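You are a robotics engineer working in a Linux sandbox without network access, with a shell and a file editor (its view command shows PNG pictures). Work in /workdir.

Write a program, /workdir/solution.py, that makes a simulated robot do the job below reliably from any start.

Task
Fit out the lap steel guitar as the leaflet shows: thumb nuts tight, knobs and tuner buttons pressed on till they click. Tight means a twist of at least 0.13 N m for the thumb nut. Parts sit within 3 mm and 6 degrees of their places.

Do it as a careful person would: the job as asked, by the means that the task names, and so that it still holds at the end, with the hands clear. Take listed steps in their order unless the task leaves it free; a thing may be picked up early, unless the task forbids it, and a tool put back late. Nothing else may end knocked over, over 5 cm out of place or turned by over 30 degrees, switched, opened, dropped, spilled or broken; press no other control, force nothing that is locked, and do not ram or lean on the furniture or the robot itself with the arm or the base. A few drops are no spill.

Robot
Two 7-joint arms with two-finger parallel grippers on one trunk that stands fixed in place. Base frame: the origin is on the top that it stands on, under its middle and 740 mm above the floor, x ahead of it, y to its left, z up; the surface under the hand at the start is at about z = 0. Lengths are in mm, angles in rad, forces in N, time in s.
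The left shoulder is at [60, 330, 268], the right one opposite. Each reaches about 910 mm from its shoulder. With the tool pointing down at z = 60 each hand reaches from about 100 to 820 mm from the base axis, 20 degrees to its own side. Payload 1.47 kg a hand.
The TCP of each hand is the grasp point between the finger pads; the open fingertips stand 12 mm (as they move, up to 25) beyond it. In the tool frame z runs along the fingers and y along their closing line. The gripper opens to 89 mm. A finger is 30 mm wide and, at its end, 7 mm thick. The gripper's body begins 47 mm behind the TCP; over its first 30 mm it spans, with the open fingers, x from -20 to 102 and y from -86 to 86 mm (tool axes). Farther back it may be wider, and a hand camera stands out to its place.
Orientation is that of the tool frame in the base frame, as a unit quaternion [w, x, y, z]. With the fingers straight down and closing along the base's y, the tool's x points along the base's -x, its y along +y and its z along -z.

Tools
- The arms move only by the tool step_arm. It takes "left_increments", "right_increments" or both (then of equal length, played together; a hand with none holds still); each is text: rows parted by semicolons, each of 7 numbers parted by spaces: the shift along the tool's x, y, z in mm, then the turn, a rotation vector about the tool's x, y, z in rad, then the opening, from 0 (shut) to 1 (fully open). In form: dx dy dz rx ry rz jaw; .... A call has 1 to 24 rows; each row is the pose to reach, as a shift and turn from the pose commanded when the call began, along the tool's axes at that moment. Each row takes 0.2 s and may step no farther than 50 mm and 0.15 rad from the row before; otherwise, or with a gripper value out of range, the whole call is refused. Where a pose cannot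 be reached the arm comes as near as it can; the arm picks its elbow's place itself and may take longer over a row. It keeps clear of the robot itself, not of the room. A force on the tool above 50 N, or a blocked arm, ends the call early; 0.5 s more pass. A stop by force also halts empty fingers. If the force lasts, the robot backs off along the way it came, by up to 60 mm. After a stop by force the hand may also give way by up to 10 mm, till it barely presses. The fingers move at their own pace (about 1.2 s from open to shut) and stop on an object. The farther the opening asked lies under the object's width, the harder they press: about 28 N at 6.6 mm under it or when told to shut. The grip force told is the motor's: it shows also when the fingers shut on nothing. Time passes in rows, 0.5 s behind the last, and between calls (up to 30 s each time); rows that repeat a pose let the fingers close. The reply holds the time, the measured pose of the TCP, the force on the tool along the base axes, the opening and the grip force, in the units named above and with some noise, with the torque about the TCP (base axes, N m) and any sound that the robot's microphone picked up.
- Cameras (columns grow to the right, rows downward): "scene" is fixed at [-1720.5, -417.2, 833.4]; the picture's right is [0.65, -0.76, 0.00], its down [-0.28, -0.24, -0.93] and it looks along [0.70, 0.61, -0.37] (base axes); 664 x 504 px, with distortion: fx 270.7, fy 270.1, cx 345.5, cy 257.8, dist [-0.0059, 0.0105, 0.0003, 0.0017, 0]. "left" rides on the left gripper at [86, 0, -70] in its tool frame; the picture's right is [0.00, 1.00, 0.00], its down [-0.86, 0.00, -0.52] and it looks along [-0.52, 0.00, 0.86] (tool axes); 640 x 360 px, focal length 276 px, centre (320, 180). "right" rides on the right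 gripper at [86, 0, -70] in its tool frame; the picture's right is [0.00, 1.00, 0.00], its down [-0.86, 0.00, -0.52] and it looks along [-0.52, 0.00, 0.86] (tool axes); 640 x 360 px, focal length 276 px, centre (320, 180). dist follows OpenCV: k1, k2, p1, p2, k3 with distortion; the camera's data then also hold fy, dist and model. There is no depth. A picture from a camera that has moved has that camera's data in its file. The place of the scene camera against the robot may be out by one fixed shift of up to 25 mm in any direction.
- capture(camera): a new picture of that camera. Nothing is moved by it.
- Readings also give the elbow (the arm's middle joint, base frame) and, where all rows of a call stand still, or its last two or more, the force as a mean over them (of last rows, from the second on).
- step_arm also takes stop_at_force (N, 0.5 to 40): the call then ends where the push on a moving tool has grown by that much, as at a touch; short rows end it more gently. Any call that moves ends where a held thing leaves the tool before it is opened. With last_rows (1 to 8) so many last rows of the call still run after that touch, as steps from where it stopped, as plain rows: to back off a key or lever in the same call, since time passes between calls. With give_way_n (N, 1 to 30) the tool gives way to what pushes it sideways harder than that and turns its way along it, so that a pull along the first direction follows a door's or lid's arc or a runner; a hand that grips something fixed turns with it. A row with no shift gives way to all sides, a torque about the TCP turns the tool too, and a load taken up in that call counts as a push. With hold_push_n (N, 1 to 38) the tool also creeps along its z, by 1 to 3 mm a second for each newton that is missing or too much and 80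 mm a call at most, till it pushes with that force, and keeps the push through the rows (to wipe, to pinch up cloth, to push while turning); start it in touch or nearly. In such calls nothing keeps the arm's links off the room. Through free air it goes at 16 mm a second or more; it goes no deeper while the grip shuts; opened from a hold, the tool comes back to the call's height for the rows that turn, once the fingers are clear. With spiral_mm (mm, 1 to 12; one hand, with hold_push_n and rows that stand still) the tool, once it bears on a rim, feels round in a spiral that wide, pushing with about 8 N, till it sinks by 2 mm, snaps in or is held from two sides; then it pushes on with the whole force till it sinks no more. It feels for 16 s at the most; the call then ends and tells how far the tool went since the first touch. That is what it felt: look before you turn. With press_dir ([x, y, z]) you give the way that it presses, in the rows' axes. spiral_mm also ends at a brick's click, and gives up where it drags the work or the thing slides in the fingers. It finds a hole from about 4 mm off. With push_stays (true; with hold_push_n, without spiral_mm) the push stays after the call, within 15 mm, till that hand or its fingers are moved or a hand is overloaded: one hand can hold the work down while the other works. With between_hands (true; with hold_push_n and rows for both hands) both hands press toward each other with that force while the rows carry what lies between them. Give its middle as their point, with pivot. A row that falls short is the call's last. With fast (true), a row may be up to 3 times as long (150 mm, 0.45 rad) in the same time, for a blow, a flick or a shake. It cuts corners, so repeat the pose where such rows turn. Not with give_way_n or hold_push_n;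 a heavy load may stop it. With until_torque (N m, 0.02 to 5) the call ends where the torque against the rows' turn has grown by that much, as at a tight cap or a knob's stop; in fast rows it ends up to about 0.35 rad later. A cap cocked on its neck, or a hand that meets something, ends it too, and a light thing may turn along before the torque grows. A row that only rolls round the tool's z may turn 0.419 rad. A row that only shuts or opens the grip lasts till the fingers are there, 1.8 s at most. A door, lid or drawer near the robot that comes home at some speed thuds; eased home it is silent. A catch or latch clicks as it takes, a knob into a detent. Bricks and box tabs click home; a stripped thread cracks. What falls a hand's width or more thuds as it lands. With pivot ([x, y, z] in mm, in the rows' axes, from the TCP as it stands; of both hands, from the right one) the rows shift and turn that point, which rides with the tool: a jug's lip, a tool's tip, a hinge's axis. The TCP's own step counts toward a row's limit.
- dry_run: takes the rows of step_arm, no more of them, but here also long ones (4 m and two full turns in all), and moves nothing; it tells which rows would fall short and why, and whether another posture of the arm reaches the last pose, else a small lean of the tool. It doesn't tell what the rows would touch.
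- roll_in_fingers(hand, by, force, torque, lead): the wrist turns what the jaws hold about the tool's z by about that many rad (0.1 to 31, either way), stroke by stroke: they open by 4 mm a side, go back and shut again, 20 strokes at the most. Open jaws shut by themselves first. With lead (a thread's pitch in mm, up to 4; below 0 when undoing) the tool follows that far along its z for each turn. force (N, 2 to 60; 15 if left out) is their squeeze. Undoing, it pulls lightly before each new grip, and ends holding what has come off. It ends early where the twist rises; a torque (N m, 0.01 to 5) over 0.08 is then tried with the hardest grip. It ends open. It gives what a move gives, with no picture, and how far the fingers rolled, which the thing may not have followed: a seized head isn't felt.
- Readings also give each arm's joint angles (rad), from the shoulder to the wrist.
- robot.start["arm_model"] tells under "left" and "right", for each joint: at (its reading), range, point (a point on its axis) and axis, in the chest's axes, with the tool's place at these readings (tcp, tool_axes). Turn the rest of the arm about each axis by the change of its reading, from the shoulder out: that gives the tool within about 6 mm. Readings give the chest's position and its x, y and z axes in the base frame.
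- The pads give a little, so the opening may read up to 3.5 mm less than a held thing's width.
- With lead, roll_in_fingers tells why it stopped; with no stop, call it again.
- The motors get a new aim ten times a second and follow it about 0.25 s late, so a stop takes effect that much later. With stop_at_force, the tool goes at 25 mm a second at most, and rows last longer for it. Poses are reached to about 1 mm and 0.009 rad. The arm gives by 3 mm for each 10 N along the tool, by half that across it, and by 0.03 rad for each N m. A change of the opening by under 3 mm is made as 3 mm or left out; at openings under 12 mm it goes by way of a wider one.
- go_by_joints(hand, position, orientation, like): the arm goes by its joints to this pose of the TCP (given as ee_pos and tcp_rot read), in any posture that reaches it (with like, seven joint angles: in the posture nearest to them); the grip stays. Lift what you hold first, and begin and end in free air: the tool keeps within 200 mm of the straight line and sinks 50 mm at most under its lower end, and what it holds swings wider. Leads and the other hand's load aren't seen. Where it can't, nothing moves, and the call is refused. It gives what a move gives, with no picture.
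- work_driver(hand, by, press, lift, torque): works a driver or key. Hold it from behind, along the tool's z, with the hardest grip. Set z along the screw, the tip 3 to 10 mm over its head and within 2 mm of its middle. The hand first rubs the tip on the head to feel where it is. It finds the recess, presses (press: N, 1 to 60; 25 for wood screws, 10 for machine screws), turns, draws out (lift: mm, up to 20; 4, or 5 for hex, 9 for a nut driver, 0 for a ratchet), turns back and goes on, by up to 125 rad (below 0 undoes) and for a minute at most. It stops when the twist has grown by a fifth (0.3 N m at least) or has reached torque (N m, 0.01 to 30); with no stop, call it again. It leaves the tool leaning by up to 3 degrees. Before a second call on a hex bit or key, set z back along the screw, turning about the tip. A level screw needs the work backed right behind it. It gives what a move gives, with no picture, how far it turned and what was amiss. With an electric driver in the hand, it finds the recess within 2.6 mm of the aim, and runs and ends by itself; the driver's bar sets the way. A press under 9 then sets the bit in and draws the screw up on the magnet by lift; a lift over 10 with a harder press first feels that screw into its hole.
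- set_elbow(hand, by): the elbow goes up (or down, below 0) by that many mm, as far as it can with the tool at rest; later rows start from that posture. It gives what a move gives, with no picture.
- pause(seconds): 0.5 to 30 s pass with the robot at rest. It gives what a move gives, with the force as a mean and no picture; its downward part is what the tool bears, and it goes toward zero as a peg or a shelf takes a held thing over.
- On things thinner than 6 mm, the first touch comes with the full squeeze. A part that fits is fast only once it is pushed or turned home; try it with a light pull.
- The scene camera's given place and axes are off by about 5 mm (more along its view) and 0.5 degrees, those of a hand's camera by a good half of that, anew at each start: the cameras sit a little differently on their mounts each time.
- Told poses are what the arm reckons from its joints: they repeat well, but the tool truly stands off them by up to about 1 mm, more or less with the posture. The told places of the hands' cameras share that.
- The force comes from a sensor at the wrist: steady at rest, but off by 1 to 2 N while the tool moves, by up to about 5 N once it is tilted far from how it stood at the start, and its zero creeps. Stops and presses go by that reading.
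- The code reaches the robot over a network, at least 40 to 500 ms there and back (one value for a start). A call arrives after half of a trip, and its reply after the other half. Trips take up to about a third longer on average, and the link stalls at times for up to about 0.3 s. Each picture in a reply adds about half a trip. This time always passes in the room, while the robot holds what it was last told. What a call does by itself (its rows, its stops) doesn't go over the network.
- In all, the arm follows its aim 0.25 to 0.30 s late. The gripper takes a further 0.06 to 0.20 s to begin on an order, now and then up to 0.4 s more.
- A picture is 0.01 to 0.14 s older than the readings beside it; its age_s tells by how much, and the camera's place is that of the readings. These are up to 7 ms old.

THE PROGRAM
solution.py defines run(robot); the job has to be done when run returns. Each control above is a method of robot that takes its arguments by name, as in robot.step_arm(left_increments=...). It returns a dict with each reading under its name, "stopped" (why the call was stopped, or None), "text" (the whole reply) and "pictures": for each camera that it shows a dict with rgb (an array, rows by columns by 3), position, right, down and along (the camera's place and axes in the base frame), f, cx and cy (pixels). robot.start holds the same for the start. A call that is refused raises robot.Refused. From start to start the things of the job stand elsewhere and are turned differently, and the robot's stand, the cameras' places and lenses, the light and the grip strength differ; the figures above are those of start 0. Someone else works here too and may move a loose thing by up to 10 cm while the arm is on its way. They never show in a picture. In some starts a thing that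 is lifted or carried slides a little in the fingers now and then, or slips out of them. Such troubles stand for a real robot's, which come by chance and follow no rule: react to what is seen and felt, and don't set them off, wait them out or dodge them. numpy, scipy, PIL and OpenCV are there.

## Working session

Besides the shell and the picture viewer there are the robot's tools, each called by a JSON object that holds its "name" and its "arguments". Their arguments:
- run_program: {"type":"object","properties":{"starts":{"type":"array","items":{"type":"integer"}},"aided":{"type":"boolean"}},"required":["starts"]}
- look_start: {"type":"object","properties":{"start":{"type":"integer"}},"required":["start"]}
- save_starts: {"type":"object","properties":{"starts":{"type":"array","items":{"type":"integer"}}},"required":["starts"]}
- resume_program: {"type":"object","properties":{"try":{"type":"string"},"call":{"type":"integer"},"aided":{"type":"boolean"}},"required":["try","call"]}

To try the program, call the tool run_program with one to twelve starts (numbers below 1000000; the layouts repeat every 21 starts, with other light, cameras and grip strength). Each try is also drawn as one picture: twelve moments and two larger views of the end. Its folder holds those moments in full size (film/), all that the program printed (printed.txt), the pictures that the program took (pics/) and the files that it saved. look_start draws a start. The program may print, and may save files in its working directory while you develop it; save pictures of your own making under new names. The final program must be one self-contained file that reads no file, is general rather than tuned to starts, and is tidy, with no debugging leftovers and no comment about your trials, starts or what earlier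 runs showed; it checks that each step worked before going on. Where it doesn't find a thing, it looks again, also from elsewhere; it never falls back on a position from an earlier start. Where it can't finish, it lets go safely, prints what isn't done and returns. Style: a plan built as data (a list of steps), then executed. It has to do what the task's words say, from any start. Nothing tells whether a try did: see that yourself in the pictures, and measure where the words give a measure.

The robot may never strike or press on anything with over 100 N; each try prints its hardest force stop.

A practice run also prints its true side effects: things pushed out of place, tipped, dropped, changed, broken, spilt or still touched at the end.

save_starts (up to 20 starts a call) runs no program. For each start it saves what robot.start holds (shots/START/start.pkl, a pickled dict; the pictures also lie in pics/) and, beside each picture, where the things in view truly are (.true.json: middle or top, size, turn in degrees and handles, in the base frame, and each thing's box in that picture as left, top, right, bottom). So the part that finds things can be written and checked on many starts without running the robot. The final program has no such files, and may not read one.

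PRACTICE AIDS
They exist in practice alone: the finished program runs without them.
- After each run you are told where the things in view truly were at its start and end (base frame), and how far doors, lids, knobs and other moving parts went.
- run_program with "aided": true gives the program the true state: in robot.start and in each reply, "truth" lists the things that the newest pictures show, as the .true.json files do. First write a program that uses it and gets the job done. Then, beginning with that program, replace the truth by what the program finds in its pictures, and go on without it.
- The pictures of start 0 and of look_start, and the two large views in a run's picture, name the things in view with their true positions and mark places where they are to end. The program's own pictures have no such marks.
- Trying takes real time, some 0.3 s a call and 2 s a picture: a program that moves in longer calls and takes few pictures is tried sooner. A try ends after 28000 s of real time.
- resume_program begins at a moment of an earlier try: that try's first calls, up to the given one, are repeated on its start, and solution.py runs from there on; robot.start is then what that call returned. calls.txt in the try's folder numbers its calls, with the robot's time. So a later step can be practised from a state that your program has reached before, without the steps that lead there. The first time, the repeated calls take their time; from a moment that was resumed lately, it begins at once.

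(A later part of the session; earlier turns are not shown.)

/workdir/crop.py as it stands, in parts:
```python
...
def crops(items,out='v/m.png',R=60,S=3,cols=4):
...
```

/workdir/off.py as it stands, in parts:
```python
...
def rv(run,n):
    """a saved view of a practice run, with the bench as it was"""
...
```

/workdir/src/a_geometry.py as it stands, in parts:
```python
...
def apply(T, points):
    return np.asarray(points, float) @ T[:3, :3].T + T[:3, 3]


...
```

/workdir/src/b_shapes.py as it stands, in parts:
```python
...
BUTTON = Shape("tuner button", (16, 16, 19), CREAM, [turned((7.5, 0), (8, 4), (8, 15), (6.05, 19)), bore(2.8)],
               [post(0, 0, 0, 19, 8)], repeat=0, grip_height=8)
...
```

```bash
cd /workdir; cat crop.py; cat off.py; ls runs/031_start24/ | tr '\n' ' ' | tail -c 600; sed -n 1,136p src/b_shapes.py
```

```text
from off import *
def crops(items,out='v/m.png',R=60,S=3,cols=4):
    ims=[]
    for run,n,p,*rest in items:
        v=rv(run,n); u=v.project(np.array([p],float))[0]; im=v.d['pic']['rgb'][:,:,::-1]
        M=np.float32([[S,0,S*(R-u[0])],[0,S,S*(R*.7-u[1])]]); im=cv2.warpAffine(im,M,(int(2*R*S),int(1.4*R*S)),flags=cv2.INTER_CUBIC)
        for sh,T in rest:
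            for w in v.project(v.visible(moved(T,sh.edges),joined())[:,:3]): cv2.circle(im,tuple(np.int32(M@np.r_[w,1])),1,(0,255,0),-1)
        cv2.putText(im,str(n),(3,14),0,.5,(0,255,255),1); ims.append(im)
    while len(ims)%cols: ims.append(ims[0]*0)
    cv2.imwrite(out,np.vstack([np.hstack(ims[i:i+cols]) for i in range(0,len(ims),cols)]))
# offline helpers
import numpy as np,pickle,glob,time,os,sys
exec(''.join(open(f).read() for f in sorted(glob.glob('src/[a-f]_*.py'))))
np.set_printoptions(suppress=True,precision=2,linewidth=170)
from layouts import layout
SH={s.name:s for s in(FRETBOARD,SURROUND,PICKUP,BRIDGE,PLATE,NUT_BAR,KNOB,THUMB_NUT,BUTTON)}
CAL=pickle.load(open('cal.pkl','rb'))
class Stub:
    def __init__(s,side): s.side=side; s.opening=88.8; s.camera_bias=np.zeros(3); s.mount=CAMERA.copy(); s.table_colour=np.float32([.28,.38,4.77]); s.b=[]
def load(f,arms):
    d=pickle.load(open(f,'rb')); a=arms[d.get('side') or ('left' if 'L' in f.split('/')[-1] else 'right')]; a.opening=d.get('opening',88.8); v=View(a,d['pic']); v.d=d; v.name=f
    return v
def views_of(s,files):
    arms={k:Stub(k) for k in('left','right')}
    for k,a in arms.items(): a.mount,a.camera_bias,a.table_colour=CAL[s][1][k]
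    return [load(f,arms) for f in files]
def truepose(t):
    yaw=t['yaw']+(90 if t['size'][1]>t['size'][0] else 0)+(180 if t['name']=='fretboard' else 0)
    return pose(*t['centre'][:2],t['foot_top_z'][0],yaw)
def draw(v,items,S=3,others=joined()):
    im=cv2.resize(v.d['pic']['rgb'][:,:,::-1],None,fx=S,fy=S,interpolation=cv2.INTER_CUBIC); im=(255*(im/255)**.75).astype('u1')
    for sh,T in items:
        for u in v.project(v.visible(moved(T,sh.edges),others)[:,:3]): cv2.circle(im,tuple(np.int32((u+.5)*S)),int(S>1),(0,255,0),-1)
    return im
ALL={**SH,**{s.name:s for s in BYSTANDERS},'body':BODY}
def rv(run,n):
    """a saved view of a practice run, with the bench as it was"""
    d=pickle.load(open(glob.glob(f'runs/{run}*/v{n:03d}.pkl')[0],'rb')); a=Stub(d['side']); a.opening=d['opening']; a.mount=d['mount']; a.camera_bias=d['bias']; a.table_colour=d['table']
    v=View(a,d['pic']); v.d=d; b=v.b=Bench(); b.scenery=d['scenery']
    if d['body'] is not None: b.body=Part(BODY,d['body'])
    b.loose=[Part(ALL[n],T) for n,T in d['loose']]; b.fitted={i:Part(ALL[n],T) for i,(n,T) in enumerate(d['fitted'])}
    v.held=None
    if d['load']:
        T=v.tool@inverse(d['load'][1]); v.held=min((p for p in b.loose if p.shape.name==d['load'][0]),key=lambda p:np.linalg.norm(p.pose[:3,3]-T[:3,3])); v.held.pose=T
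    return v
def show(run,ns,out='v/m.png',S=1,cols=2,crop=None,marks=True):
    ims=[]
    for n in ns:
        v=rv(run,n); b=v.b; im=cv2.resize(v.d['pic']['rgb'][:,:,::-1],None,fx=S,fy=S,interpolation=cv2.INTER_CUBIC); im=(255*(im/255)**.75).astype('u1')
        if marks:
            for p in [b.body,*b.loose,*b.fitted.values()]:
                if p is not None:
                    for u in v.project(v.visible(moved(p.pose,p.shape.edges),b.things(p))[:,:3]): cv2.circle(im,tuple(np.int32((u+.5)*S)),int(S>1.5),(0,255,0),-1)
            m=cv2.resize(v.uncovered(joined()),None,fx=S,fy=S); im[cv2.Canny((m*255).astype('u1'),50,100)>0]=(0,0,255)
        if crop: im=im[int(crop[1]*S):int(crop[3]*S),int(crop[0]*S):int(crop[2]*S)]
        im=np.ascontiguousarray(im); cv2.putText(im,str(n),(3,14),0,.5,(0,255,255),1); ims.append(im)
    while len(ims)%cols: ims.append(ims[0]*0)
    cv2.imwrite(out,np.vstack([np.hstack(ims[i:i+cols]) for i in range(0,len(ims),cols)]))
7.pkl v741.pkl v745.pkl v749.pkl v753.pkl v757.pkl v761.pkl v765.pkl v769.pkl v773.pkl v777.pkl v781.pkl v785.pkl v789.pkl v793.pkl v797.pkl v801.pkl v805.pkl v809.pkl v813.pkl v817.pkl v821.pkl v825.pkl v829.pkl v833.pkl v837.pkl v841.pkl v846.pkl v848.pkl v851.pkl v855.pkl v859.pkl v863.pkl v867.pkl v871.pkl v875.pkl v879.pkl v883.pkl v887.pkl v891.pkl v895.pkl v899.pkl v903.pkl v907.pkl v911.pkl v915.pkl v919.pkl v923.pkl v927.pkl v931.pkl v935.pkl v939.pkl v943.pkl v947.pkl v951.pkl v955.pkl v959.pkl v963.pkl v967.pkl v971.pkl v975.pkl v979.pkl v983.pkl v987.pkl v991.pkl v995.pkl v999.pkl 

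# ------------------------------------------------------------------------------------------------------ shapes
# A part's origin is the middle of its underside and its x runs along it. The body's y runs toward its head.
# A colour is a range of log(red / green), of log(green / blue) and of log(green), each less that of the table.

CREAM = ((-0.30, -0.10), (-0.35, 0.0), (-0.5, 1.0))
STEEL = ((-0.35, -0.10), (-0.50, -0.05), (-1.0, 1.0))
BLACK = ((-0.35, -0.08), (-0.50, -0.08), (-3.0, -0.5))
BRASS = ((-0.15, 0.14), (0.35, 2.0), (-1.0, 1.0))
MAROON = ((-0.03, 0.45), (-0.45, -0.03), (-2.0, -0.5))
SLATE = ((-1.2, -0.35), (-0.9, -0.25), (-1.5, 0.3))
MAHOGANY = ((0.17, 0.50), (0.10, 0.60), (-0.9, 0.3))


@dataclass(eq=False)
class Shape:
    name: str
    size: tuple
    colour: tuple
    edges: list
    solids: list
    repeat: int = 180  # the turn about z after which it looks the same; 0 if it is round
    grip_height: float = 0.0  # the fingertips stay this far above its underside
    stand: np.ndarray = None  # the rest that it is laid out on, if any

    def __post_init__(self):
        self.edges, self.solids = np.vstack(self.edges), joined(*self.solids)
        self.round = self.repeat == 0
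        self.middle = np.array([0, 0, self.size[2] / 2])
        cloud = np.random.default_rng(0).uniform(-0.5, 0.5, (3000, 3)) * self.size + self.middle
        self.core = cloud[distances(self.solids, cloud).min(0) < -1.2][:250]
        self.skin = skin(self.solids, 25)
        first, second = (self.edges[:, i:i + 3] @ [0.53, 0.07, 0.85] > 0 for i in (6, 9))
        facing = np.where(self.edges[:, 12] > 0, first != second, first | second)
        self.edges_in_view = facing.sum() * min(1, 200 / max(self.size))
        self.tumbles = self.size[1] < 2 * self.size[2]  # it may come to lie on its side or upside down


def stand(span, width):
    return joined(block(0, 0, 0, 9, span, 9), *[block(end * span / 2, 0, 0, 12, 10, width) for end in (-1, 1)])


def holes(z, radius, xs, mark=0):
    return [ring(x, 0, z, radius, 12, mark=mark) for x in xs]


def bore(radius):
    """The mouth of a hole in a part's underside."""
    return moved(pose(roll=180), ring(0, 0, 0, radius, 20, mark=DARK))


def fretboard_edges():
    frets = 212.5 - 578.5 * (1 - 2 ** (-np.arange(22) / 12))
    inlays = [(n, 0) for n in (3, 5, 7, 9, 15, 17, 19)] + [(12, -12.8), (12, 12.8)]
    diamond = np.array([[4.7, 0], [0, 10], [-4.7, 0], [0, -10]])
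    return [box(410, 58, 0, 6, 6), *holes(6, 3, (162.5, -147.5), DARK),
            *[stripe(x, 6, 54, 2.3, BRIGHT, 13) for x in frets[1:]],
            *[polygon(diamond + [(frets[n - 1] + frets[n]) / 2, y], 6, BRIGHT, 6) for n, y in inlays]]


def bridge_edges():
    slopes = [(0, -1, 1), (0, 1, 1)]
    gables = [line([x, 4.85 * slope[1], 12], [x, 0, 16.9], ((x, 0, 0), slope)) for x in (-19.2, 19.2) for slope in slopes]
    return [box(83.5, 25.7, 0.2, 12, 3), *holes(12, 3.1, (-30, 30)), polygon(corners_of(0, 0, 38.4, 9.7), 12), *gables,
            line([-19.2, 0, 16.9], [19.2, 0, 16.9], slopes), *[moved(pose(x), bore(3.1)) for x in (-30, 30)]]


def body_edges():
    side = np.array([(48, -380), (60, -378.4), (71, -372.3), (80, -362), (84, -347), (84, -208), (82.3, -192),
                     (78.8, -176), (63.5, -131), (45.7, -80), (40.6, -63), (37.7, -47), (36.6, -30), (34.2, 230),
                     (36.2, 245), (41.3, 268), (44, 283), (43.5, 355), (42.4, 368), (37.4, 377.5), (27, 380)])
    outline = np.vstack([side, side[::-1] * [-1, 1]])
    edges = [line([*a, z], [*b, z], ([b[1] - a[1], a[0] - b[0], 0], face), outline=1, gap=12)
             for a, b in zip(outline, np.roll(outline, -1, 0)) for z, face in ((39.5, UP), (0, -UP))]
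    edges += [ring(x, -363.1, 40, 2, 8, mark=DARK) for x in STRINGS]
    edges += [polygon(corners_of(0, -273, 70.9, 22.7), 40), polygon(corners_of(0, 245, 58.6, 8.5), 40)]
    edges += [line([-15, y, 40], [15, y, 40]) for y in (271, 371)]
    edges += [flank(x, y, (2.55, 46), (2.55, 56), 2.5) for x, y in STUDS]
    for x, y in TUNERS:
        edges += [polygon(corners_of(x, y, 17.9, 20.1), 48), flank(x, y, (2.3, 52), (2.3, 57))]
    for x, y in POTS:
        edges += [flank(x, y, (2.85, 45), (2.85, 52), 2), ring(x, y, 56.2, 1.85, 8)]
    for x, y in DOWELS:
        edges += [ring(x, y, 40, 2.75, 10, ((1, 0), (1, 0))), ring(x, y, 46, 1.85, 8)]
    return edges


STRINGS = range(-25, 26, 10)
DOWELS = [(0, 195), (0, -115)]
STUDS = [(-30, -337), (30, -337)]
POTS = [(64, -217), (64, -277)]
TUNERS = [(x, y) for x in (28, -28) for y in (357, 321, 285)]

BODY = Shape("body", (168, 760, 40), MAHOGANY, body_edges(),
             [block(0, -277, 0, 40, 168, 206, 35), block(0, 90, 0, 40, 73, 580), block(0, 320, 0, 40, 88, 120, 15),
              *[block(side * 36, -136, 0, 40, 54, 160, yaw=side * 19) for side in (-1, 1)],
              *[block(x, y, 40, 48, 18, 20) for x, y in TUNERS], *[post(x, y, 48, 60, 2.4) for x, y in TUNERS],
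              *[post(x, y, 40, 60, 2.6) for x, y in STUDS], *[post(x, y, 40, 56, 2.9) for x, y in POTS],
              *[post(x, y, 40, 46, 2.8) for x, y in DOWELS]], repeat=360)
BULK = BODY.solids[BODY.solids[:, 12] > 5]  # without the pins, which go through parts
HOLLOWS = joined(block(0, -273, 26, 41, 71, 23), block(0, 245, 32, 41, 59, 9))
# The slanted and curved stretches of the outline tell too little about the body's place along its length.
SHARP = (BODY.edges[:, 2] >= 40) | (np.abs(BODY.edges[:, 3:5]).max(1) > 0.9999)
BODY_MARKS = Shape("body", BODY.size, MAHOGANY, [BODY.edges[SHARP]], [BODY.solids], repeat=360)
FRETBOARD = Shape("fretboard", (410, 58, 6), BLACK, fretboard_edges(), [block(0, 0, 0, 6, 410, 58)],
                  repeat=360, grip_height=1.2, stand=stand(260, 70))
NUT_BAR = Shape("bone nut bar", (58, 8, 23), CREAM,
                [box(57.7, 7.9, 0.4, 22.8), *[stripe(0.96 * x, 23, 6, 1.1, DARK, 2) for x in STRINGS]],
                [block(0, 0, 0, 23, 58, 8)], grip_height=16.5)
PICKUP = Shape("pickup", (70, 22, 29), BLACK, [box(69, 21.2, 0.7, 28.4, 3), *holes(29.3, 2.7, STRINGS, BRIGHT)],
               [block(0, 0, 0, 29, 70, 22)], grip_height=17)
PLATE = Shape("control plate", (104, 28, 4), STEEL, [box(103.7, 27.7, 0.3, 3.9, 3), *holes(4, 3.35, (-30, 30))],
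              [block(0, 0, 0, 4, 104, 28)], grip_height=0.7, stand=stand(70, 40))
SURROUND = Shape("pickup surround", (88, 42, 9), CREAM,
                 [box(87.7, 41.6, 0.5, 8.85, 3), polygon(corners_of(0, 0, 71.2, 23.4), 8.9, gap=3)],
                 [block(x, 0, 0, 9, 8.5, 42) for x in (-39.75, 39.75)]
                 + [block(0, y, 0, 9, 88, 9.5) for y in (-16.25, 16.25)], grip_height=2)
BRIDGE = Shape("bridge", (84, 26, 17), STEEL, bridge_edges(),
               [block(0, 0, 0, 12, 84, 26), solid(pose(z=12, roll=45), [38.4, 7, 7])], grip_height=3)
THUMB_NUT = Shape("thumb nut", (18, 18, 14), BRASS,
                  [turned((9.05, 0.7), (9.05, 12.4), (8.5, 14)), ring(0, 0, 14, 2.55, 20, mark=DARK), bore(3.25)],
                  [post(0, 0, 0, 14, 9)], repeat=0, grip_height=7)
KNOB = Shape("control knob", (23, 23, 18), MAROON, [turned((11.45, 0), (11.5, 14.4), (10, 18)), bore(3.3)],
             [post(0, 0, 0, 18, 11.5)], repeat=0, grip_height=8)
BUTTON = Shape("tuner button", (16, 16, 19), CREAM, [turned((7.5, 0), (8, 4), (8, 15), (6.05, 19)), bore(2.8)],
               [post(0, 0, 0, 19, 8)], repeat=0, grip_height=8)

BYSTANDERS = [Shape("packet of strings", (110, 110, 18), SLATE, [box(110, 110, 0, 18, 5)], [block(0, 0, 0, 18, 114, 114)]),
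              Shape("tin of wax", (90, 90, 32), STEEL, [ring(0, 0, 31.5, 44.5, 60)], [post(0, 0, 0, 33, 46)], repeat=0)]

ROBOT = joined(*[post(60, y, 0, top, radius) for y in (-330, 330) for top, radius in ((330, 49), (9, 63))],
               *[block(-12, y, 0, 46, 60, 52) for y in (-330, 330)],
               post(0, 0, 0, 55, 50), post(0, 0, 55, 85, 42), block(-5, 0, 78, 108, 150, 56), post(0, 0, 108, 500, 25))
TABLE = block(0, 0, -50, 0, 3000, 3000)
BACKDROP = solid(pose(100, 0, 0, pitch=28) @ pose(100, 0, 140), [200, 900, 320])  # room left for the leaflet's easel
```

```bash
cd /workdir; cat src/a_geometry.py
```

```text
"""Fits out the lap steel guitar with two arms and their hand cameras.

The job is the list PLAN. Every thing is known by its shape alone: it is found by its colour and placed exactly by
laying its edges over the pictures. Lengths are in mm, forces in N, and angles in degrees unless a name says rad.
"""
import math
from contextlib import suppress
from dataclasses import dataclass
from functools import lru_cache
from itertools import product

import cv2
import numpy as np
from scipy.spatial.transform import Rotation

# ------------------------------------------------------------------------------------------------------- poses

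UP = np.array([0.0, 0.0, 1.0])


def frame(axes, place):
    T = np.eye(4)
    T[:3, :3], T[:3, 3] = axes, place
    return T


def pose(x=0, y=0, z=0, yaw=0, pitch=0, roll=0):
    return frame(Rotation.from_euler("ZYX", [yaw, pitch, roll], degrees=True).as_matrix(), [x, y, z])


def inverse(T):
    return frame(T[:3, :3].T, -T[:3, :3].T @ T[:3, 3])


def apply(T, points):
    return np.asarray(points, float) @ T[:3, :3].T + T[:3, 3]


def shifted(T, by):
    return frame(T[:3, :3], T[:3, 3] + by)


def nudged(T, step, about):
    """T after a shift step[:3] and a turn step[3:] (rotation vector, rad) about the given point."""
    turn = Rotation.from_rotvec(step[3:]).as_matrix()
    return frame(turn @ T[:3, :3], turn @ (T[:3, 3] - about) + about + step[:3])


def rotation_rad(T):
    return Rotation.from_matrix(T[:3, :3]).as_rotvec()


def offset(a, b):
    """How far two poses are apart: in mm, and in degrees."""
    return np.linalg.norm(a[:3, 3] - b[:3, 3]), math.degrees(np.linalg.norm(rotation_rad(inverse(a) @ b)))


def angle_between(a, b):
    return math.degrees(math.acos(np.clip(np.dot(a, b), -1, 1)))


def yaw_of(T, axis=0):
    return math.degrees(math.atan2(T[1, axis], T[0, axis]))


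def tilt_of(T):
    return angle_between(T[:3, 2], UP)


def tool_pose(x, y, z, heading, lean=0):
    """Fingers down, with the camera on the side of `heading` and the wrist leaning that way by `lean`."""
    return pose(x, y, z, heading, lean, 180)


# ------------------------------------------------------------------------------------------------------ solids
# A solid is a row: its axes (9), middle (3), half sizes (3) and the radius of its upright corners (1).


def solid(T, size, radius=0):
    return np.r_[T[:3, :3].ravel(), T[:3, 3], np.divide(size, 2), radius][None]


def block(x, y, bottom, top, length, width, radius=0, yaw=0):
    return solid(pose(x, y, (bottom + top) / 2, yaw), [length, width, top - bottom], radius)


def post(x, y, bottom, top, radius):
    return block(x, y, bottom, top, 2 * radius, 2 * radius, radius)


def joined(*groups):
    return np.vstack([np.zeros((0, 16)), *groups])


def placed(T, solids):
    axes = (T[:3, :3] @ solids[:, :9].reshape(-1, 3, 3)).reshape(-1, 9)
    return np.hstack([axes, apply(T, solids[:, 9:12]), solids[:, 12:]])


def swollen(solids, by):
    return solids + np.r_[np.zeros(12), [by] * 4]


def in_solid_axes(solids, points):
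    return (points[None] - solids[:, None, 9:12]) @ solids[:, :9].reshape(-1, 3, 3)


def distances(solids, points):
    """The signed distance from each solid (rows) to each point (columns)."""
    radius = solids[:, 15:]
    x, y, z = np.moveaxis(np.abs(in_solid_axes(solids, points)) - solids[:, None, 12:15], 2, 0)

    def corner(a, b):
        return np.hypot(np.maximum(a, 0), np.maximum(b, 0)) + np.minimum(np.maximum(a, b), 0)

    return corner(corner(x + radius, y + radius) - radius, z)


def clearance(solids, points, limit=30.0):
    """The least distance between the solids and the points, told up to the limit."""
    middle = (points.min(0) + points.max(0)) / 2
    near = distances(solids, middle[None])[:, 0] < np.linalg.norm(points - middle, axis=1).max() + limit
    return float(distances(solids[near], points).min(initial=limit))


def tops(solids):
    return solids[:, 11] + (np.abs(solids[:, 6:9]) * solids[:, 12:15]).sum(1)


def hidden(solids, points, eye, margin=0.5):
    """Which points the solids hide from the eye. Round solids count as eight-sided."""
    sides = np.array([[1, 0, 0], [0, 1, 0], [0, 0, 1], [0.7071, 0.7071, 0], [0.7071, -0.7071, 0]]).T
    slant = (solids[:, 12:14].sum(1) - 2 * solids[:, 15]) * 0.7071 + solids[:, 15]
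    half = np.column_stack([solids[:, 12:15], slant, slant])[:, None] + margin
    start = in_solid_axes(solids, eye[None]) @ sides
    way = in_solid_axes(solids, points) @ sides - start + 1e-9
    a, b = (-half - start) / way, (half - start) / way
    enters, leaves = np.minimum(a, b).max(2), np.maximum(a, b).min(2)
    return ((enters < leaves) & (leaves > 0) & (enters < 1 - 2 / np.linalg.norm(points - eye, axis=1))).any(0)


def skin(solids, most=7, spacing=4.0):
    """Points spread over the surfaces of the solids."""
    points = []
    for row in solids:
        half, radius = row[12:15], row[15]
        counts = np.clip(np.ceil(2 * half / spacing).astype(int) + 1, 2, most)
        grid = np.stack(np.meshgrid(*[np.linspace(-1, 1, n) for n in counts]), -1).reshape(-1, 3)
        grid = grid[np.abs(grid).max(1) > 0.999] * half
        over = np.sign(grid[:, :2]) * np.maximum(np.abs(grid[:, :2]) - (half[:2] - radius), 0)
        grid[:, :2] -= over * np.maximum(1 - radius / (np.linalg.norm(over, axis=1, keepdims=True) + 1e-9), 0)
        points.append(grid @ row[:9].reshape(3, 3).T + row[9:12])
    return np.vstack(points)


# ------------------------------------------------------------------------------------------------------- edges
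# An edge point is a row: its place (3), its direction (3), the normals of the two faces that meet there (6),
# whether it shows only on the outline (1), and whether it bounds a dark (1) or a bright (-1) mark, or neither (0).

DARK, BRIGHT = 1, -1


def line(a, b, faces=(UP, UP), outline=0, mark=0, gap=2.5):
    a, b = np.array(a, float), np.array(b, float)
    length = np.linalg.norm(b - a)
    count = max(2, round(length / gap))
    along = 0.06 + 0.88 * (np.arange(count)[:, None] + 0.5) / count
    return np.hstack([a + along * (b - a), np.tile(np.r_[(b - a) / length, *faces, outline, mark], (count, 1))])


def polygon(corners, z, mark=0, gap=2.5):
    """A flat figure that faces up, with its corners counterclockwise."""
    return np.vstack([line([*a, z], [*b, z], mark=mark, gap=gap) for a, b in zip(corners, np.roll(corners, -1, 0))])


def corners_of(x, y, length, width):
    return np.array([[1, -1], [1, 1], [-1, 1], [-1, -1]]) * [length / 2, width / 2] + [x, y]


def stripe(x, z, length, width, mark, gap):
    """The two long sides of a thin line that runs along y."""
    ends = corners_of(x, 0, width, length)
    return np.vstack([line([*ends[i], z], [*ends[i + 1], z], mark=mark, gap=gap) for i in (0, 2)])


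def box(length, width, bottom, top, gap=2.5):
    """The twelve edges of a box; the long ones are sampled more thinly, so that the ends have a say."""
    corners = corners_of(0, 0, length, width)
    normals = [[1, 0, 0], [0, 1, 0], [-1, 0, 0], [0, -1, 0]]
    edges = []
    for i, (a, b) in enumerate(zip(corners, np.roll(corners, -1, 0))):
        step = gap * (1.5 if i % 2 else 0.8)
        edges += [line([*a, top], [*b, top], (normals[i], UP), gap=step),
                  line([*a, bottom], [*b, bottom], (normals[i], -UP), gap=step),
                  line([*a, bottom], [*a, top], (normals[i], normals[i - 1]), outline=1, gap=gap)]
    return np.vstack(edges)


def ring(x, y, z, radius, count=12, faces=((0, 1), (0, 1)), outline=0, mark=0):
    """A level circle; each face's normal is given as (outward, up)."""
    angle = (np.arange(count) + 0.5) * 2 * np.pi / count
    out = np.column_stack([np.cos(angle), np.sin(angle), 0 * angle])
    return np.hstack([[x, y, z] + radius * out, np.cross(UP, out), *[out * a + UP * b for a, b in faces],
                      np.tile([outline, mark], (count, 1))])


def flank(x, y, low, high, gap=1.5, facets=24):
    """The outline of a cone's side between two (radius, height) points."""
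    def out(i):
        return np.array([math.cos(2 * math.pi * i / facets), math.sin(2 * math.pi * i / facets), 0])

    def normal(i):
        return out(i) * (high[1] - low[1]) + UP * (low[0] - high[0])

    return np.vstack([line([x, y, low[1]] + low[0] * out(i), [x, y, high[1]] + high[0] * out(i),
                           (normal(i - 0.5), normal(i + 0.5)), outline=1, gap=gap) for i in range(facets)])


def turned(*profile):
    """The edges of a round part, from its (radius, height) profile, bottom to top."""
    steps = list(zip(profile, profile[1:]))
    normals = [(0, -1)] + [(b[1] - a[1], a[0] - b[0]) for a, b in steps] + [(0, 1)]
    rings = [ring(0, 0, z, r, 32, normals[i:i + 2], outline=0 < i < len(steps)) for i, (r, z) in enumerate(profile)]
    return np.vstack(rings + [flank(0, 0, a, b) for a, b in steps if b[1] - a[1] > 2])


def moved(T, edges):
    turned_vectors = (edges[:, :12].reshape(-1, 3) @ T[:3, :3].T).reshape(-1, 12)
    turned_vectors[:, :3] += T[:3, 3]
    return np.hstack([turned_vectors, edges[:, 12:]])


# -------------------------------------------------------------------------------------------------------- hand

FULL_OPENING = 88.8
FINGER_HALF_WIDTH = 15
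CAMERA = pose(86, 0, -70, 90, 0, -31.15)


def fingertip(opening):
    """How far the fingertips stand beyond the TCP."""
    return math.sqrt(55 ** 2 - (35.5 - (FULL_OPENING - opening) / 2) ** 2) - 30


def finger_solids(opening):
    """The fingers and their links, in the tool frame."""
    tip, solids = fingertip(opening), []
    base = np.array([opening / 2 + 9, tip - 41])
    knuckle = np.array([48 + 0.32 * opening, -38 - 0.36 * opening]) + [-3, 0]
    link, (y, z) = knuckle - base, (knuckle + base) / 2
    for side in (-1, 1):
        solids += [block(0, side * (opening / 2 + 3.5), tip - 11, tip, 2 * FINGER_HALF_WIDTH, 7),
                   block(0, side * (opening / 2 + 6), tip - 44, tip - 11, 2 * FINGER_HALF_WIDTH + 1, 12),
                   solid(pose(0, side * y, z, roll=side * math.degrees(math.atan2(link[1], link[0]))),
                         [19, np.linalg.norm(link) + 20, 20])]
    return joined(*solids)


PALM = joined(block(0, 0, -100, -47, 62, 102, 12), block(0, 0, -165, -100, 76, 102, 25),
              block(-45, 0, -122, -85, 26, 36), solid(pose(92, 0, -83, pitch=-31), [32, 32, 32]),
              block(55, 0, -110, -92, 60, 30), post(0, 0, -270, -165, 41))
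PALM_SKIN = skin(PALM, 5)


@lru_cache(maxsize=None)
def finger_skin(opening):
    return skin(finger_solids(opening), 6, 6.0)
```

```bash
cd /workdir; cat src/c_vision.py
```

```text
# ------------------------------------------------------------------------------------------------------ vision


def sample(image, pixels, method=cv2.INTER_LINEAR):
    return cv2.remap(image, pixels.astype("f4"), None, method)


class View:
    """A picture of a hand camera, prepared for comparing shapes with it."""

    def __init__(self, arm, picture):
        self.arm = arm
        rgb = picture["rgb"].astype("f4")
        self.size = np.array(rgb.shape[1::-1])
        self.focal, self.centre = picture["f"], np.array([picture["cx"], picture["cy"]]) - 0.5
        axes = Rotation.from_matrix(np.array([picture[k] for k in ("right", "down", "along")]).T).as_matrix()
        self.told = frame(axes, picture["position"]) @ inverse(CAMERA)
        self.fingers = finger_solids(arm.opening)
        self.tone = cv2.GaussianBlur(np.sqrt(rgb + 6), (0, 0), 0.6)
        red, green, blue = cv2.split(np.log(cv2.GaussianBlur(rgb, (0, 0), 0.7) + 8))
        self.colour, self.likenesses = cv2.merge([red - green, green - blue, green]), {}
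        self.glare = np.float32(rgb.max(2) > 245)
        across, down = (cv2.Sobel(self.tone, -1, *order) / 8 for order in ((1, 0), (0, 1)))
        a, b, c = (across ** 2).sum(2), (down ** 2).sum(2), (across * down).sum(2)
        self.grain = cv2.GaussianBlur(cv2.merge([a - b, 2 * c]) / (a + b + 0.1)[..., None], (0, 0), 1.0)

    @property
    def tool(self):
        return shifted(self.told, -self.arm.camera_bias)

    @property
    def camera(self):
        return self.tool @ self.arm.mount

    def project(self, points):
        local = apply(inverse(self.camera), points)
        return local[..., :2] / np.maximum(local[..., 2:], 1) * self.focal + self.centre

    def pixel_rates(self, points, about):
        """How the pixels of the points move with a shift, and with a turn about the given point: (n, 2, 6)."""
        camera = self.camera
        local = apply(inverse(camera), points)
        shift = (camera[:3, :2].T - (local[:, :2] / local[:, 2:])[..., None] * camera[:3, 2])
        shift *= self.focal / local[:, 2, None, None]
        return np.concatenate([shift, np.cross((points - about)[:, None], shift)], 2)

    def pixel_moves(self, points, about, steps):
        return np.moveaxis(self.pixel_rates(points, about) @ steps, 2, 0)

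    def shows(self, points, others):
        """Which points lie in the picture with nothing before them."""
        pixels = self.project(points)
        seen = ((pixels > 6) & (pixels < self.size - 7)).all(1)
        seen[seen] = ~hidden(joined(others, placed(self.tool, self.fingers)), points[seen], self.camera[:3, 3])
        return seen

    def visible(self, edges, others):
        sight = self.camera[:3, 3] - edges[:, :3]
        first, second = (edges[:, 6:9] * sight).sum(1) > 0, (edges[:, 9:12] * sight).sum(1) > 0
        side_on = np.linalg.norm(np.cross(edges[:, 3:6], sight), axis=1) > 0.2 * np.linalg.norm(sight, axis=1)
        edges = edges[np.where(edges[:, 12] > 0, first != second, first | second) & side_on]
        return edges[self.shows(edges[:, :3], others)]

    def across(self, edges):
        """The pixels of the edge points, and the unit normals of the edges there."""
        pixels = self.project(edges[:, :3])
        way = self.project(edges[:, :3] + 0.1 * edges[:, 3:6]) - pixels
        return pixels, way[:, ::-1] * [-1, 1] / (np.linalg.norm(way, axis=1, keepdims=True) + 1e-12)

    def match(self, edges, reach, about):
        """For each edge point: how far off (px) the picture's edge lies, how clear it is, and the point's rates."""
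        if not len(edges):
            return np.zeros(0), np.zeros(0), np.zeros((0, 6))
        pixels, normals = self.across(edges)
        steps = np.arange(-reach - 1, reach + 1.01, 0.25)
        scan = pixels[:, None] + normals[:, None] * steps[:, None]
        along = normals[:, None, ::-1] * [1, -1]
        profile = sum(sample(self.tone, scan + along * side, cv2.INTER_CUBIC) for side in (-0.7, 0, 0.7)) / 3
        change = profile[:, 6:] - profile[:, :-6]
        slope, steps = np.linalg.norm(change, axis=2), steps[4:-4]
        before, here, after = slope[:, :-2], slope[:, 1:-1], slope[:, 2:]
        peak = (here > before) & (here >= after) & (change[:, 1:-1].sum(2) * edges[:, 13:] >= 0)
        best = np.arange(len(edges)), (peak * here * np.exp(-0.5 * (steps / reach) ** 2)).argmax(1)
        fine = 0.5 * (after[best] - before[best]) / np.maximum(2 * here[best] - before[best] - after[best], 1e-6)
        clear = peak[best] * here[best] ** 2 / (here[best] ** 2 + 0.6 ** 2)
        rates = np.einsum("ni,nij->nj", normals, self.pixel_rates(edges[:, :3], about))
        return steps[best[1]] + 0.25 * np.clip(fine, -1, 1), clear, rates

    def likeness(self, colour):
        """Per pixel, from 0 to 1, how well it agrees with a range of colours told against the table's."""
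        if colour not in self.likenesses:
            low, high = np.array(colour, "f4").T + self.arm.table_colour
            excess = np.maximum(np.maximum(low - self.colour, self.colour - high), 0) / np.float32([0.03, 0.05, 0.15])
            self.likenesses[colour] = np.exp(-0.5 * (excess ** 2).sum(2))
        return self.likenesses[colour]

    def uncovered(self, others):
        """Per pixel, 1 where neither the fingers nor the given solids are."""
        mask = np.ones(self.size[::-1], "f4")
        for row in joined(others, placed(self.tool, self.fingers)):
            points = skin(row[None], 5 if row[15] else 3)
            points = points[apply(inverse(self.camera), points)[:, 2] > 10]
            if len(points) > 2:
                cv2.fillConvexPoly(mask, cv2.convexHull(np.int32(self.project(points).round())), 0)
        return mask


def table_colour(views):
    """The colour in which one camera sees the table."""
    grid = np.array([[x, y, 0] for x in range(100, 331, 10) for y in range(-450, 451, 10)], float)
    seen = [sample(view.colour, view.project(grid)[None])[0][view.shows(grid, ROBOT)] for view in views]
    if sum(map(len, seen)) < 100:
        raise Trouble("too little of the table was seen")
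    return np.median(np.vstack(seen), 0)


@dataclass
class Sighting:
    pose: np.ndarray
    fit: float = 0.0  # the share of the edges in view that the pictures bear out
    share: float = 0.0  # the number of edge points in view, against those of the whole shape
    colour: float = 0.0

    @property
    def score(self):
        return self.fit * min(1.0, self.share / 0.5) * min(1.0, 0.5 + self.colour)

    @property
    def evidence(self):
        """Grows with each edge that is borne out, so it also tells a marked face from a plain one."""
        return (self.fit - 0.4) * self.share * min(1.0, 0.5 + self.colour)


SURE = 0.45  # a sighting with a lower score is not believed
SCATTER = np.vstack([np.zeros(6), np.random.default_rng(0).uniform(-2, 2, (1500, 6))])


def edge_weights(miss, clear, reach):
    return clear / (1 + (miss / (0.2 * reach + 0.1)) ** 2) / 0.5 ** 2


def agreement(shape, T, views, others, steps):
    """For each small step (6 by n) away from the pose T, how well the shape's edges then run with the pictures' grain."""
    total, count = np.zeros(steps.shape[1]), 0
    for view in views:
        edges = view.visible(moved(T, shape.edges), others)
        edges = edges[::len(edges) // 160 + 1]
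        if len(edges):
            pixels, normals = view.across(edges)
            nx, ny = normals.T
            grain = sample(view.grain, pixels + view.pixel_moves(edges[:, :3], apply(T, shape.middle), steps))
            total += grain[..., 0] @ (nx * nx - ny * ny) + grain[..., 1] @ (2 * nx * ny)
            count += len(edges)
    return total / max(count, 12)


def locate(shape, guess, views, others, spread, axes=np.eye(3)):
    """Lays a shape's edges over the views. `spread` tells how far the guess may be off along and about `axes`."""
    to_world = np.kron(np.eye(2), axes) * np.multiply(spread, [1, 1, 1] + [math.pi / 180] * 3)
    middle = apply(guess, shape.middle)
    scores = agreement(shape, guess, views, others, to_world @ SCATTER.T)
    x = SCATTER[np.argmax(scores - 0.004 * (SCATTER ** 2).sum(1))].copy()

    for reach in (3, 2.5, 2, 1.5, 1.5):
        T = nudged(guess, to_world @ x, middle)
        if reach > 2:
            seen = [view.visible(moved(T, shape.edges), others) for view in views]
            seen = [moved(inverse(T), edges) for edges in seen]
        found = [view.match(moved(T, edges), reach, apply(T, shape.middle)) for view, edges in zip(views, seen)]
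        miss, clear, rates = (np.concatenate(column) for column in zip(*found))
        if len(miss) < 12:
            return Sighting(guess)
        rates, step = rates @ to_world, np.zeros(6)
        for _ in range(4):
            weights = edge_weights(miss - rates @ step, clear, reach) * min(1, 60 / (len(miss) + 1))
            step = np.linalg.solve(rates.T @ (weights[:, None] * rates) + np.eye(6), rates.T @ (weights * miss) - x)
        x += step
    T = nudged(guess, to_world @ x, middle)
    fit = (clear * np.exp(-0.5 * ((miss - rates @ step) / 0.7) ** 2)).mean()
    return Sighting(T, fit, len(miss) / shape.edges_in_view, colour_match(shape, T, views, others))


def top_layer(shape, T):
    """Points just under the surface that is up when the shape lies at T."""
    points = apply(T, shape.core)
    return points[np.argsort(-points[:, 2])[:50]]


def colour_match(shape, T, views, others):
    """How well the pictures have the shape's colour where it would be. Glare may hide any colour."""
    points, values = top_layer(shape, T), [np.zeros(0)]
    for view in views:
        seen = points[view.shows(points, others)]
        if len(seen):
            values.append(sample(np.maximum(view.likeness(shape.colour), view.glare), view.project(seen)[None])[0])
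    values = np.concatenate(values)
    return values.sum() / max(len(values), 1)


def patches(shape, rest, views, masks, area, count):
    """Where in the area (x0, y0, x1, y1) the colour has the outline of the shape when that lies as `rest`."""
    step = max(1.5, shape.size[0] / 130, shape.size[1] / 130)
    middle = np.r_[apply(rest, shape.middle)[:2], np.median(top_layer(shape, rest)[:, 2])]
    grid = np.stack(np.meshgrid(np.arange(area[0], area[2], step), np.arange(area[1], area[3], step), middle[2] + 2), -1)
    grid = grid[:, :, 0]
    evidence, weight = 0, 0.3
    for view, mask in zip(views, masks):
        pixels = view.project(grid)
        evidence, weight = evidence + sample(view.likeness(shape.colour) * mask, pixels), weight + sample(mask, pixels)
    evidence = evidence / weight

    length = max(shape.size)
    ticks = np.arange(-(length / 2 + 20) // step, (length / 2 + 20) // step + 2) * step
    ticks -= ticks.mean()
    disc = np.stack(np.meshgrid(ticks, ticks, middle[2]), -1)[:, :, 0]
    gap = distances(placed(shifted(rest, [-middle[0], -middle[1], 0]), shape.solids), disc.reshape(-1, 3)).min(0)
    inside, around = gap < 0, (gap > 4) & (gap < 10 + 2 * step)
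    stencil = (inside / inside.sum() - 0.7 * around / around.sum()).reshape(disc.shape[:2]).astype("f4")
    upright = abs(rest[2, 2]) > 0.9
    turns = [0] if shape.round and upright else np.arange(0, 360 if shape is BODY else 180, max(1.5, 250 / length))
    best, yaws = np.full(evidence.shape, -1.0, "f4"), np.zeros(evidence.shape)
    for yaw in turns:
        turn = cv2.getRotationMatrix2D(((len(ticks) - 1) / 2,) * 2, -yaw, 1)
        score = cv2.filter2D(evidence, -1, cv2.warpAffine(stencil, turn, stencil.shape), borderType=cv2.BORDER_CONSTANT)
        yaws[score > best] = yaw
        best = np.maximum(best, score)

    guesses = []
    while len(guesses) < count and best.max() > 0.12:
        row, column = np.unravel_index(best.argmax(), best.shape)
        guess = pose(*grid[row, column, :2], 0, yaws[row, column]) @ shifted(rest, [-middle[0], -middle[1], 0])
        guesses.append(guess)
        cv2.circle(best, (int(column), int(row)), int(max(10, min(shape.size[:2]) / 2) / step), -1, -1)
    return guesses


def lying_spread(shape, doubt):
    """The spread of a guess for a shape that lies flat and may be off by about `doubt` mm."""
    return [doubt, doubt, 0.05, 0.01, 0.01, 0.01 if shape.round else min(6.0, 120 * doubt / max(shape.size))]


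def find(shape, views, others, area, levels, count=1, hints=()):
    """The best sightings of a shape that stands upright in the area, at any of the levels, or near any of `hints`."""
    masks = [view.uncovered(others[tops(others) > min(levels) + 4]) for view in views]
    guesses = [guess for z in levels for guess in patches(shape, pose(z=z), views, masks, area, count + 3 + len(views) // 2)]
    if shape.repeat == 360:
        guesses += [guess @ pose(yaw=180) for guess in guesses]
    sightings = []
    for guess in [*hints, *guesses]:
        sighting = locate(shape, guess, views, others, lying_spread(shape, 2 + max(shape.size) / 80))
        sightings.append(locate(shape, sighting.pose, views, others, lying_spread(shape, 1.5)))
    kept = []
    for sighting in sorted(sightings, key=lambda s: -s.score):
        taken = joined(others, *[placed(other.pose, shape.solids) for other in kept])
        if len(kept) < count and sighting.score > SURE and clearance(taken, apply(sighting.pose, shape.core)) > -0.5:
            kept.append(sighting)
    return kept


def grope(shape, T, views, others, spread):
    """Works toward the pose that best covers the shape's colour and edges, by ever smaller trial steps."""
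    for size in 0.62 ** np.arange(6):
        steps = (SCATTER[:400] * size * np.multiply(spread, [1, 1, 1] + [math.pi / 180] * 3)).T
        middle, points, covered = apply(T, shape.middle), apply(T, shape.core[:90]), [np.zeros((400, 1))]
        for view in views:
            seen = points[view.shows(points, others)]
            if len(seen):
                covered.append(sample(view.likeness(shape.colour), view.project(seen) + view.pixel_moves(seen, middle, steps)))
        scores = np.hstack(covered).mean(1) + agreement(shape, T, views, others, steps)
        T = nudged(T, steps[:, np.argsort(-scores)[:6]].mean(1), middle)
    return T


def find_fallen(shape, views, others, area, hints=()):
    """Sightings, the best first, of a shape that may lie in the area in any attitude, on the table or on something."""
    _, width, height = shape.size
    attitudes = [pose()] + [pose(0, height / 2, width / 2, roll=90)] * (shape.tumbles and not shape.round)
    guesses, centre = list(hints), shape.core.mean(0)
    for level in (0, 20, 43):
        masks = [view.uncovered(others[tops(others) > level + 4]) for view in views]
        for T in [T for A in attitudes for T in patches(shape, shifted(A, level * UP), views, masks, area, 3)]:
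            turns = [T, T @ (pose(roll=180) if shape.tumbles else pose(yaw=180))]
            turns += [pose(yaw=yaw, roll=90) for yaw in range(0, 360, 60) if shape.round]
            guesses += [frame(turn[:3, :3], apply(T, centre)) @ pose(*-centre) for turn in turns]
    swing = min(15, 900 / max(shape.size))

    def refined(poses):
        poses = [*poses, *[grope(shape, T, views, others, [4, 4, 6, 12, 12, swing]) for T in poses]]
        return sorted([locate(shape, T, views, others, [1, 1, 1, 3, 3, swing / 5]) for T in poses],
                      key=lambda s: -s.evidence)

    sightings = refined(guesses)
    for _ in range(2):
        slides = np.array([-0.06, 0, 0.06] if shape is FRETBOARD else [0]) * shape.size[0]
        again = refined([s.pose @ pose(x) for s in sightings[:4] for x in slides])
        sightings = sorted(sightings + again, key=lambda s: -s.evidence)
    return sightings


def levelled(shape, sighting, views, others, levels):
    """The sighting's pose, set exactly upright and onto one of the levels if the views bear that out."""
    T = sighting.pose
    z = min([*levels, T[2, 3]], key=lambda level: abs(level - T[2, 3]) or 2.5)
    flat = locate(shape, pose(*apply(T, shape.middle)[:2], z, yaw_of(T)), views, others, lying_spread(shape, 1.5))
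    return flat.pose if tilt_of(T) < 20 and flat.fit > sighting.fit - 0.1 + tilt_of(T) / 150 else T


def calibrate(body, T, views, others, doubt):
    """Finds the body and the true place of each camera on its hand together, from views of it from many sides."""
    arms = list({view.arm.side: view.arm for view in views}.values())
    spread = np.r_[[10, 10, 0.02, 1e-5, 1e-5, 0.05], np.tile([3, 3, 5, 0.005, 0.005, 0.005], len(arms))]
    normal, pull = np.diag(spread ** -2.0), np.zeros(len(spread))
    for view in views:
        alone = locate(body, T, [view], others, [doubt] * 3 + [0.1, 0.1, 0.3])
        if alone.fit < 0.3:
            continue
        camera = view.camera
        edges = view.visible(moved(alone.pose, body.edges), others)
        miss, clear, rates = view.match(edges, 1.5, camera[:3, 3])
        weights = edge_weights(miss, clear, 1.5)
        pixels, normals = view.across(edges)
        miss += ((pixels - view.project(apply(T @ inverse(alone.pose), edges[:, :3]))) * normals).sum(1)
        wobble = np.diag([0.3 ** -2] * 3 + [0.001 ** -2] * 3)
        known = rates.T @ (weights[:, None] * rates)
        keep = wobble @ np.linalg.inv(known + wobble)
        effect, at = np.zeros((6, len(spread))), 6 + 6 * arms.index(view.arm)
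        effect[:, :6] = np.eye(6)
        effect[:3, 3:6] = np.cross(np.eye(3), camera[:3, 3] - T[:3, 3]).T
        effect[:, at:at + 6] = -np.kron(np.eye(2), camera[:3, :3])
        normal += effect.T @ keep @ known @ effect
        pull += effect.T @ keep @ rates.T @ (weights * miss)
    step = np.linalg.solve(normal, pull)
    for arm, change in zip(arms, step[6:].reshape(-1, 6)):
        arm.mount = arm.mount @ nudged(np.eye(4), change, np.zeros(3))
    return nudged(T, step[:6], T[:3, 3])
```

```bash
cd /workdir; cat > t1.py <<'E'
from crop import *
run='031_start24'
v=rv(run,632); print(v.d['truth'] and [ (t['name'],t['centre'],t['tilt']) for t in v.d['truth'] if 'button' in t['name']])
T=v.held.pose
v2=rv(run,629)
crops([(run,629,(95,259,10)),(run,632,apply(T,[0,0,10])),(run,632,apply(T,[0,0,10]),(BUTTON,T)),(run,585,apply(rv(run,585).held.pose,[0,0,10]))],R=60,S=3,cols=2)
E
python3 t1.py
```

```text
[('tuner button', [138.0, 183.0, 86.0], 0), ('tuner button', [294.0, 426.0, 59.0], 0), ('tuner button', [294.0, 462.0, 59.0], 0)]
```

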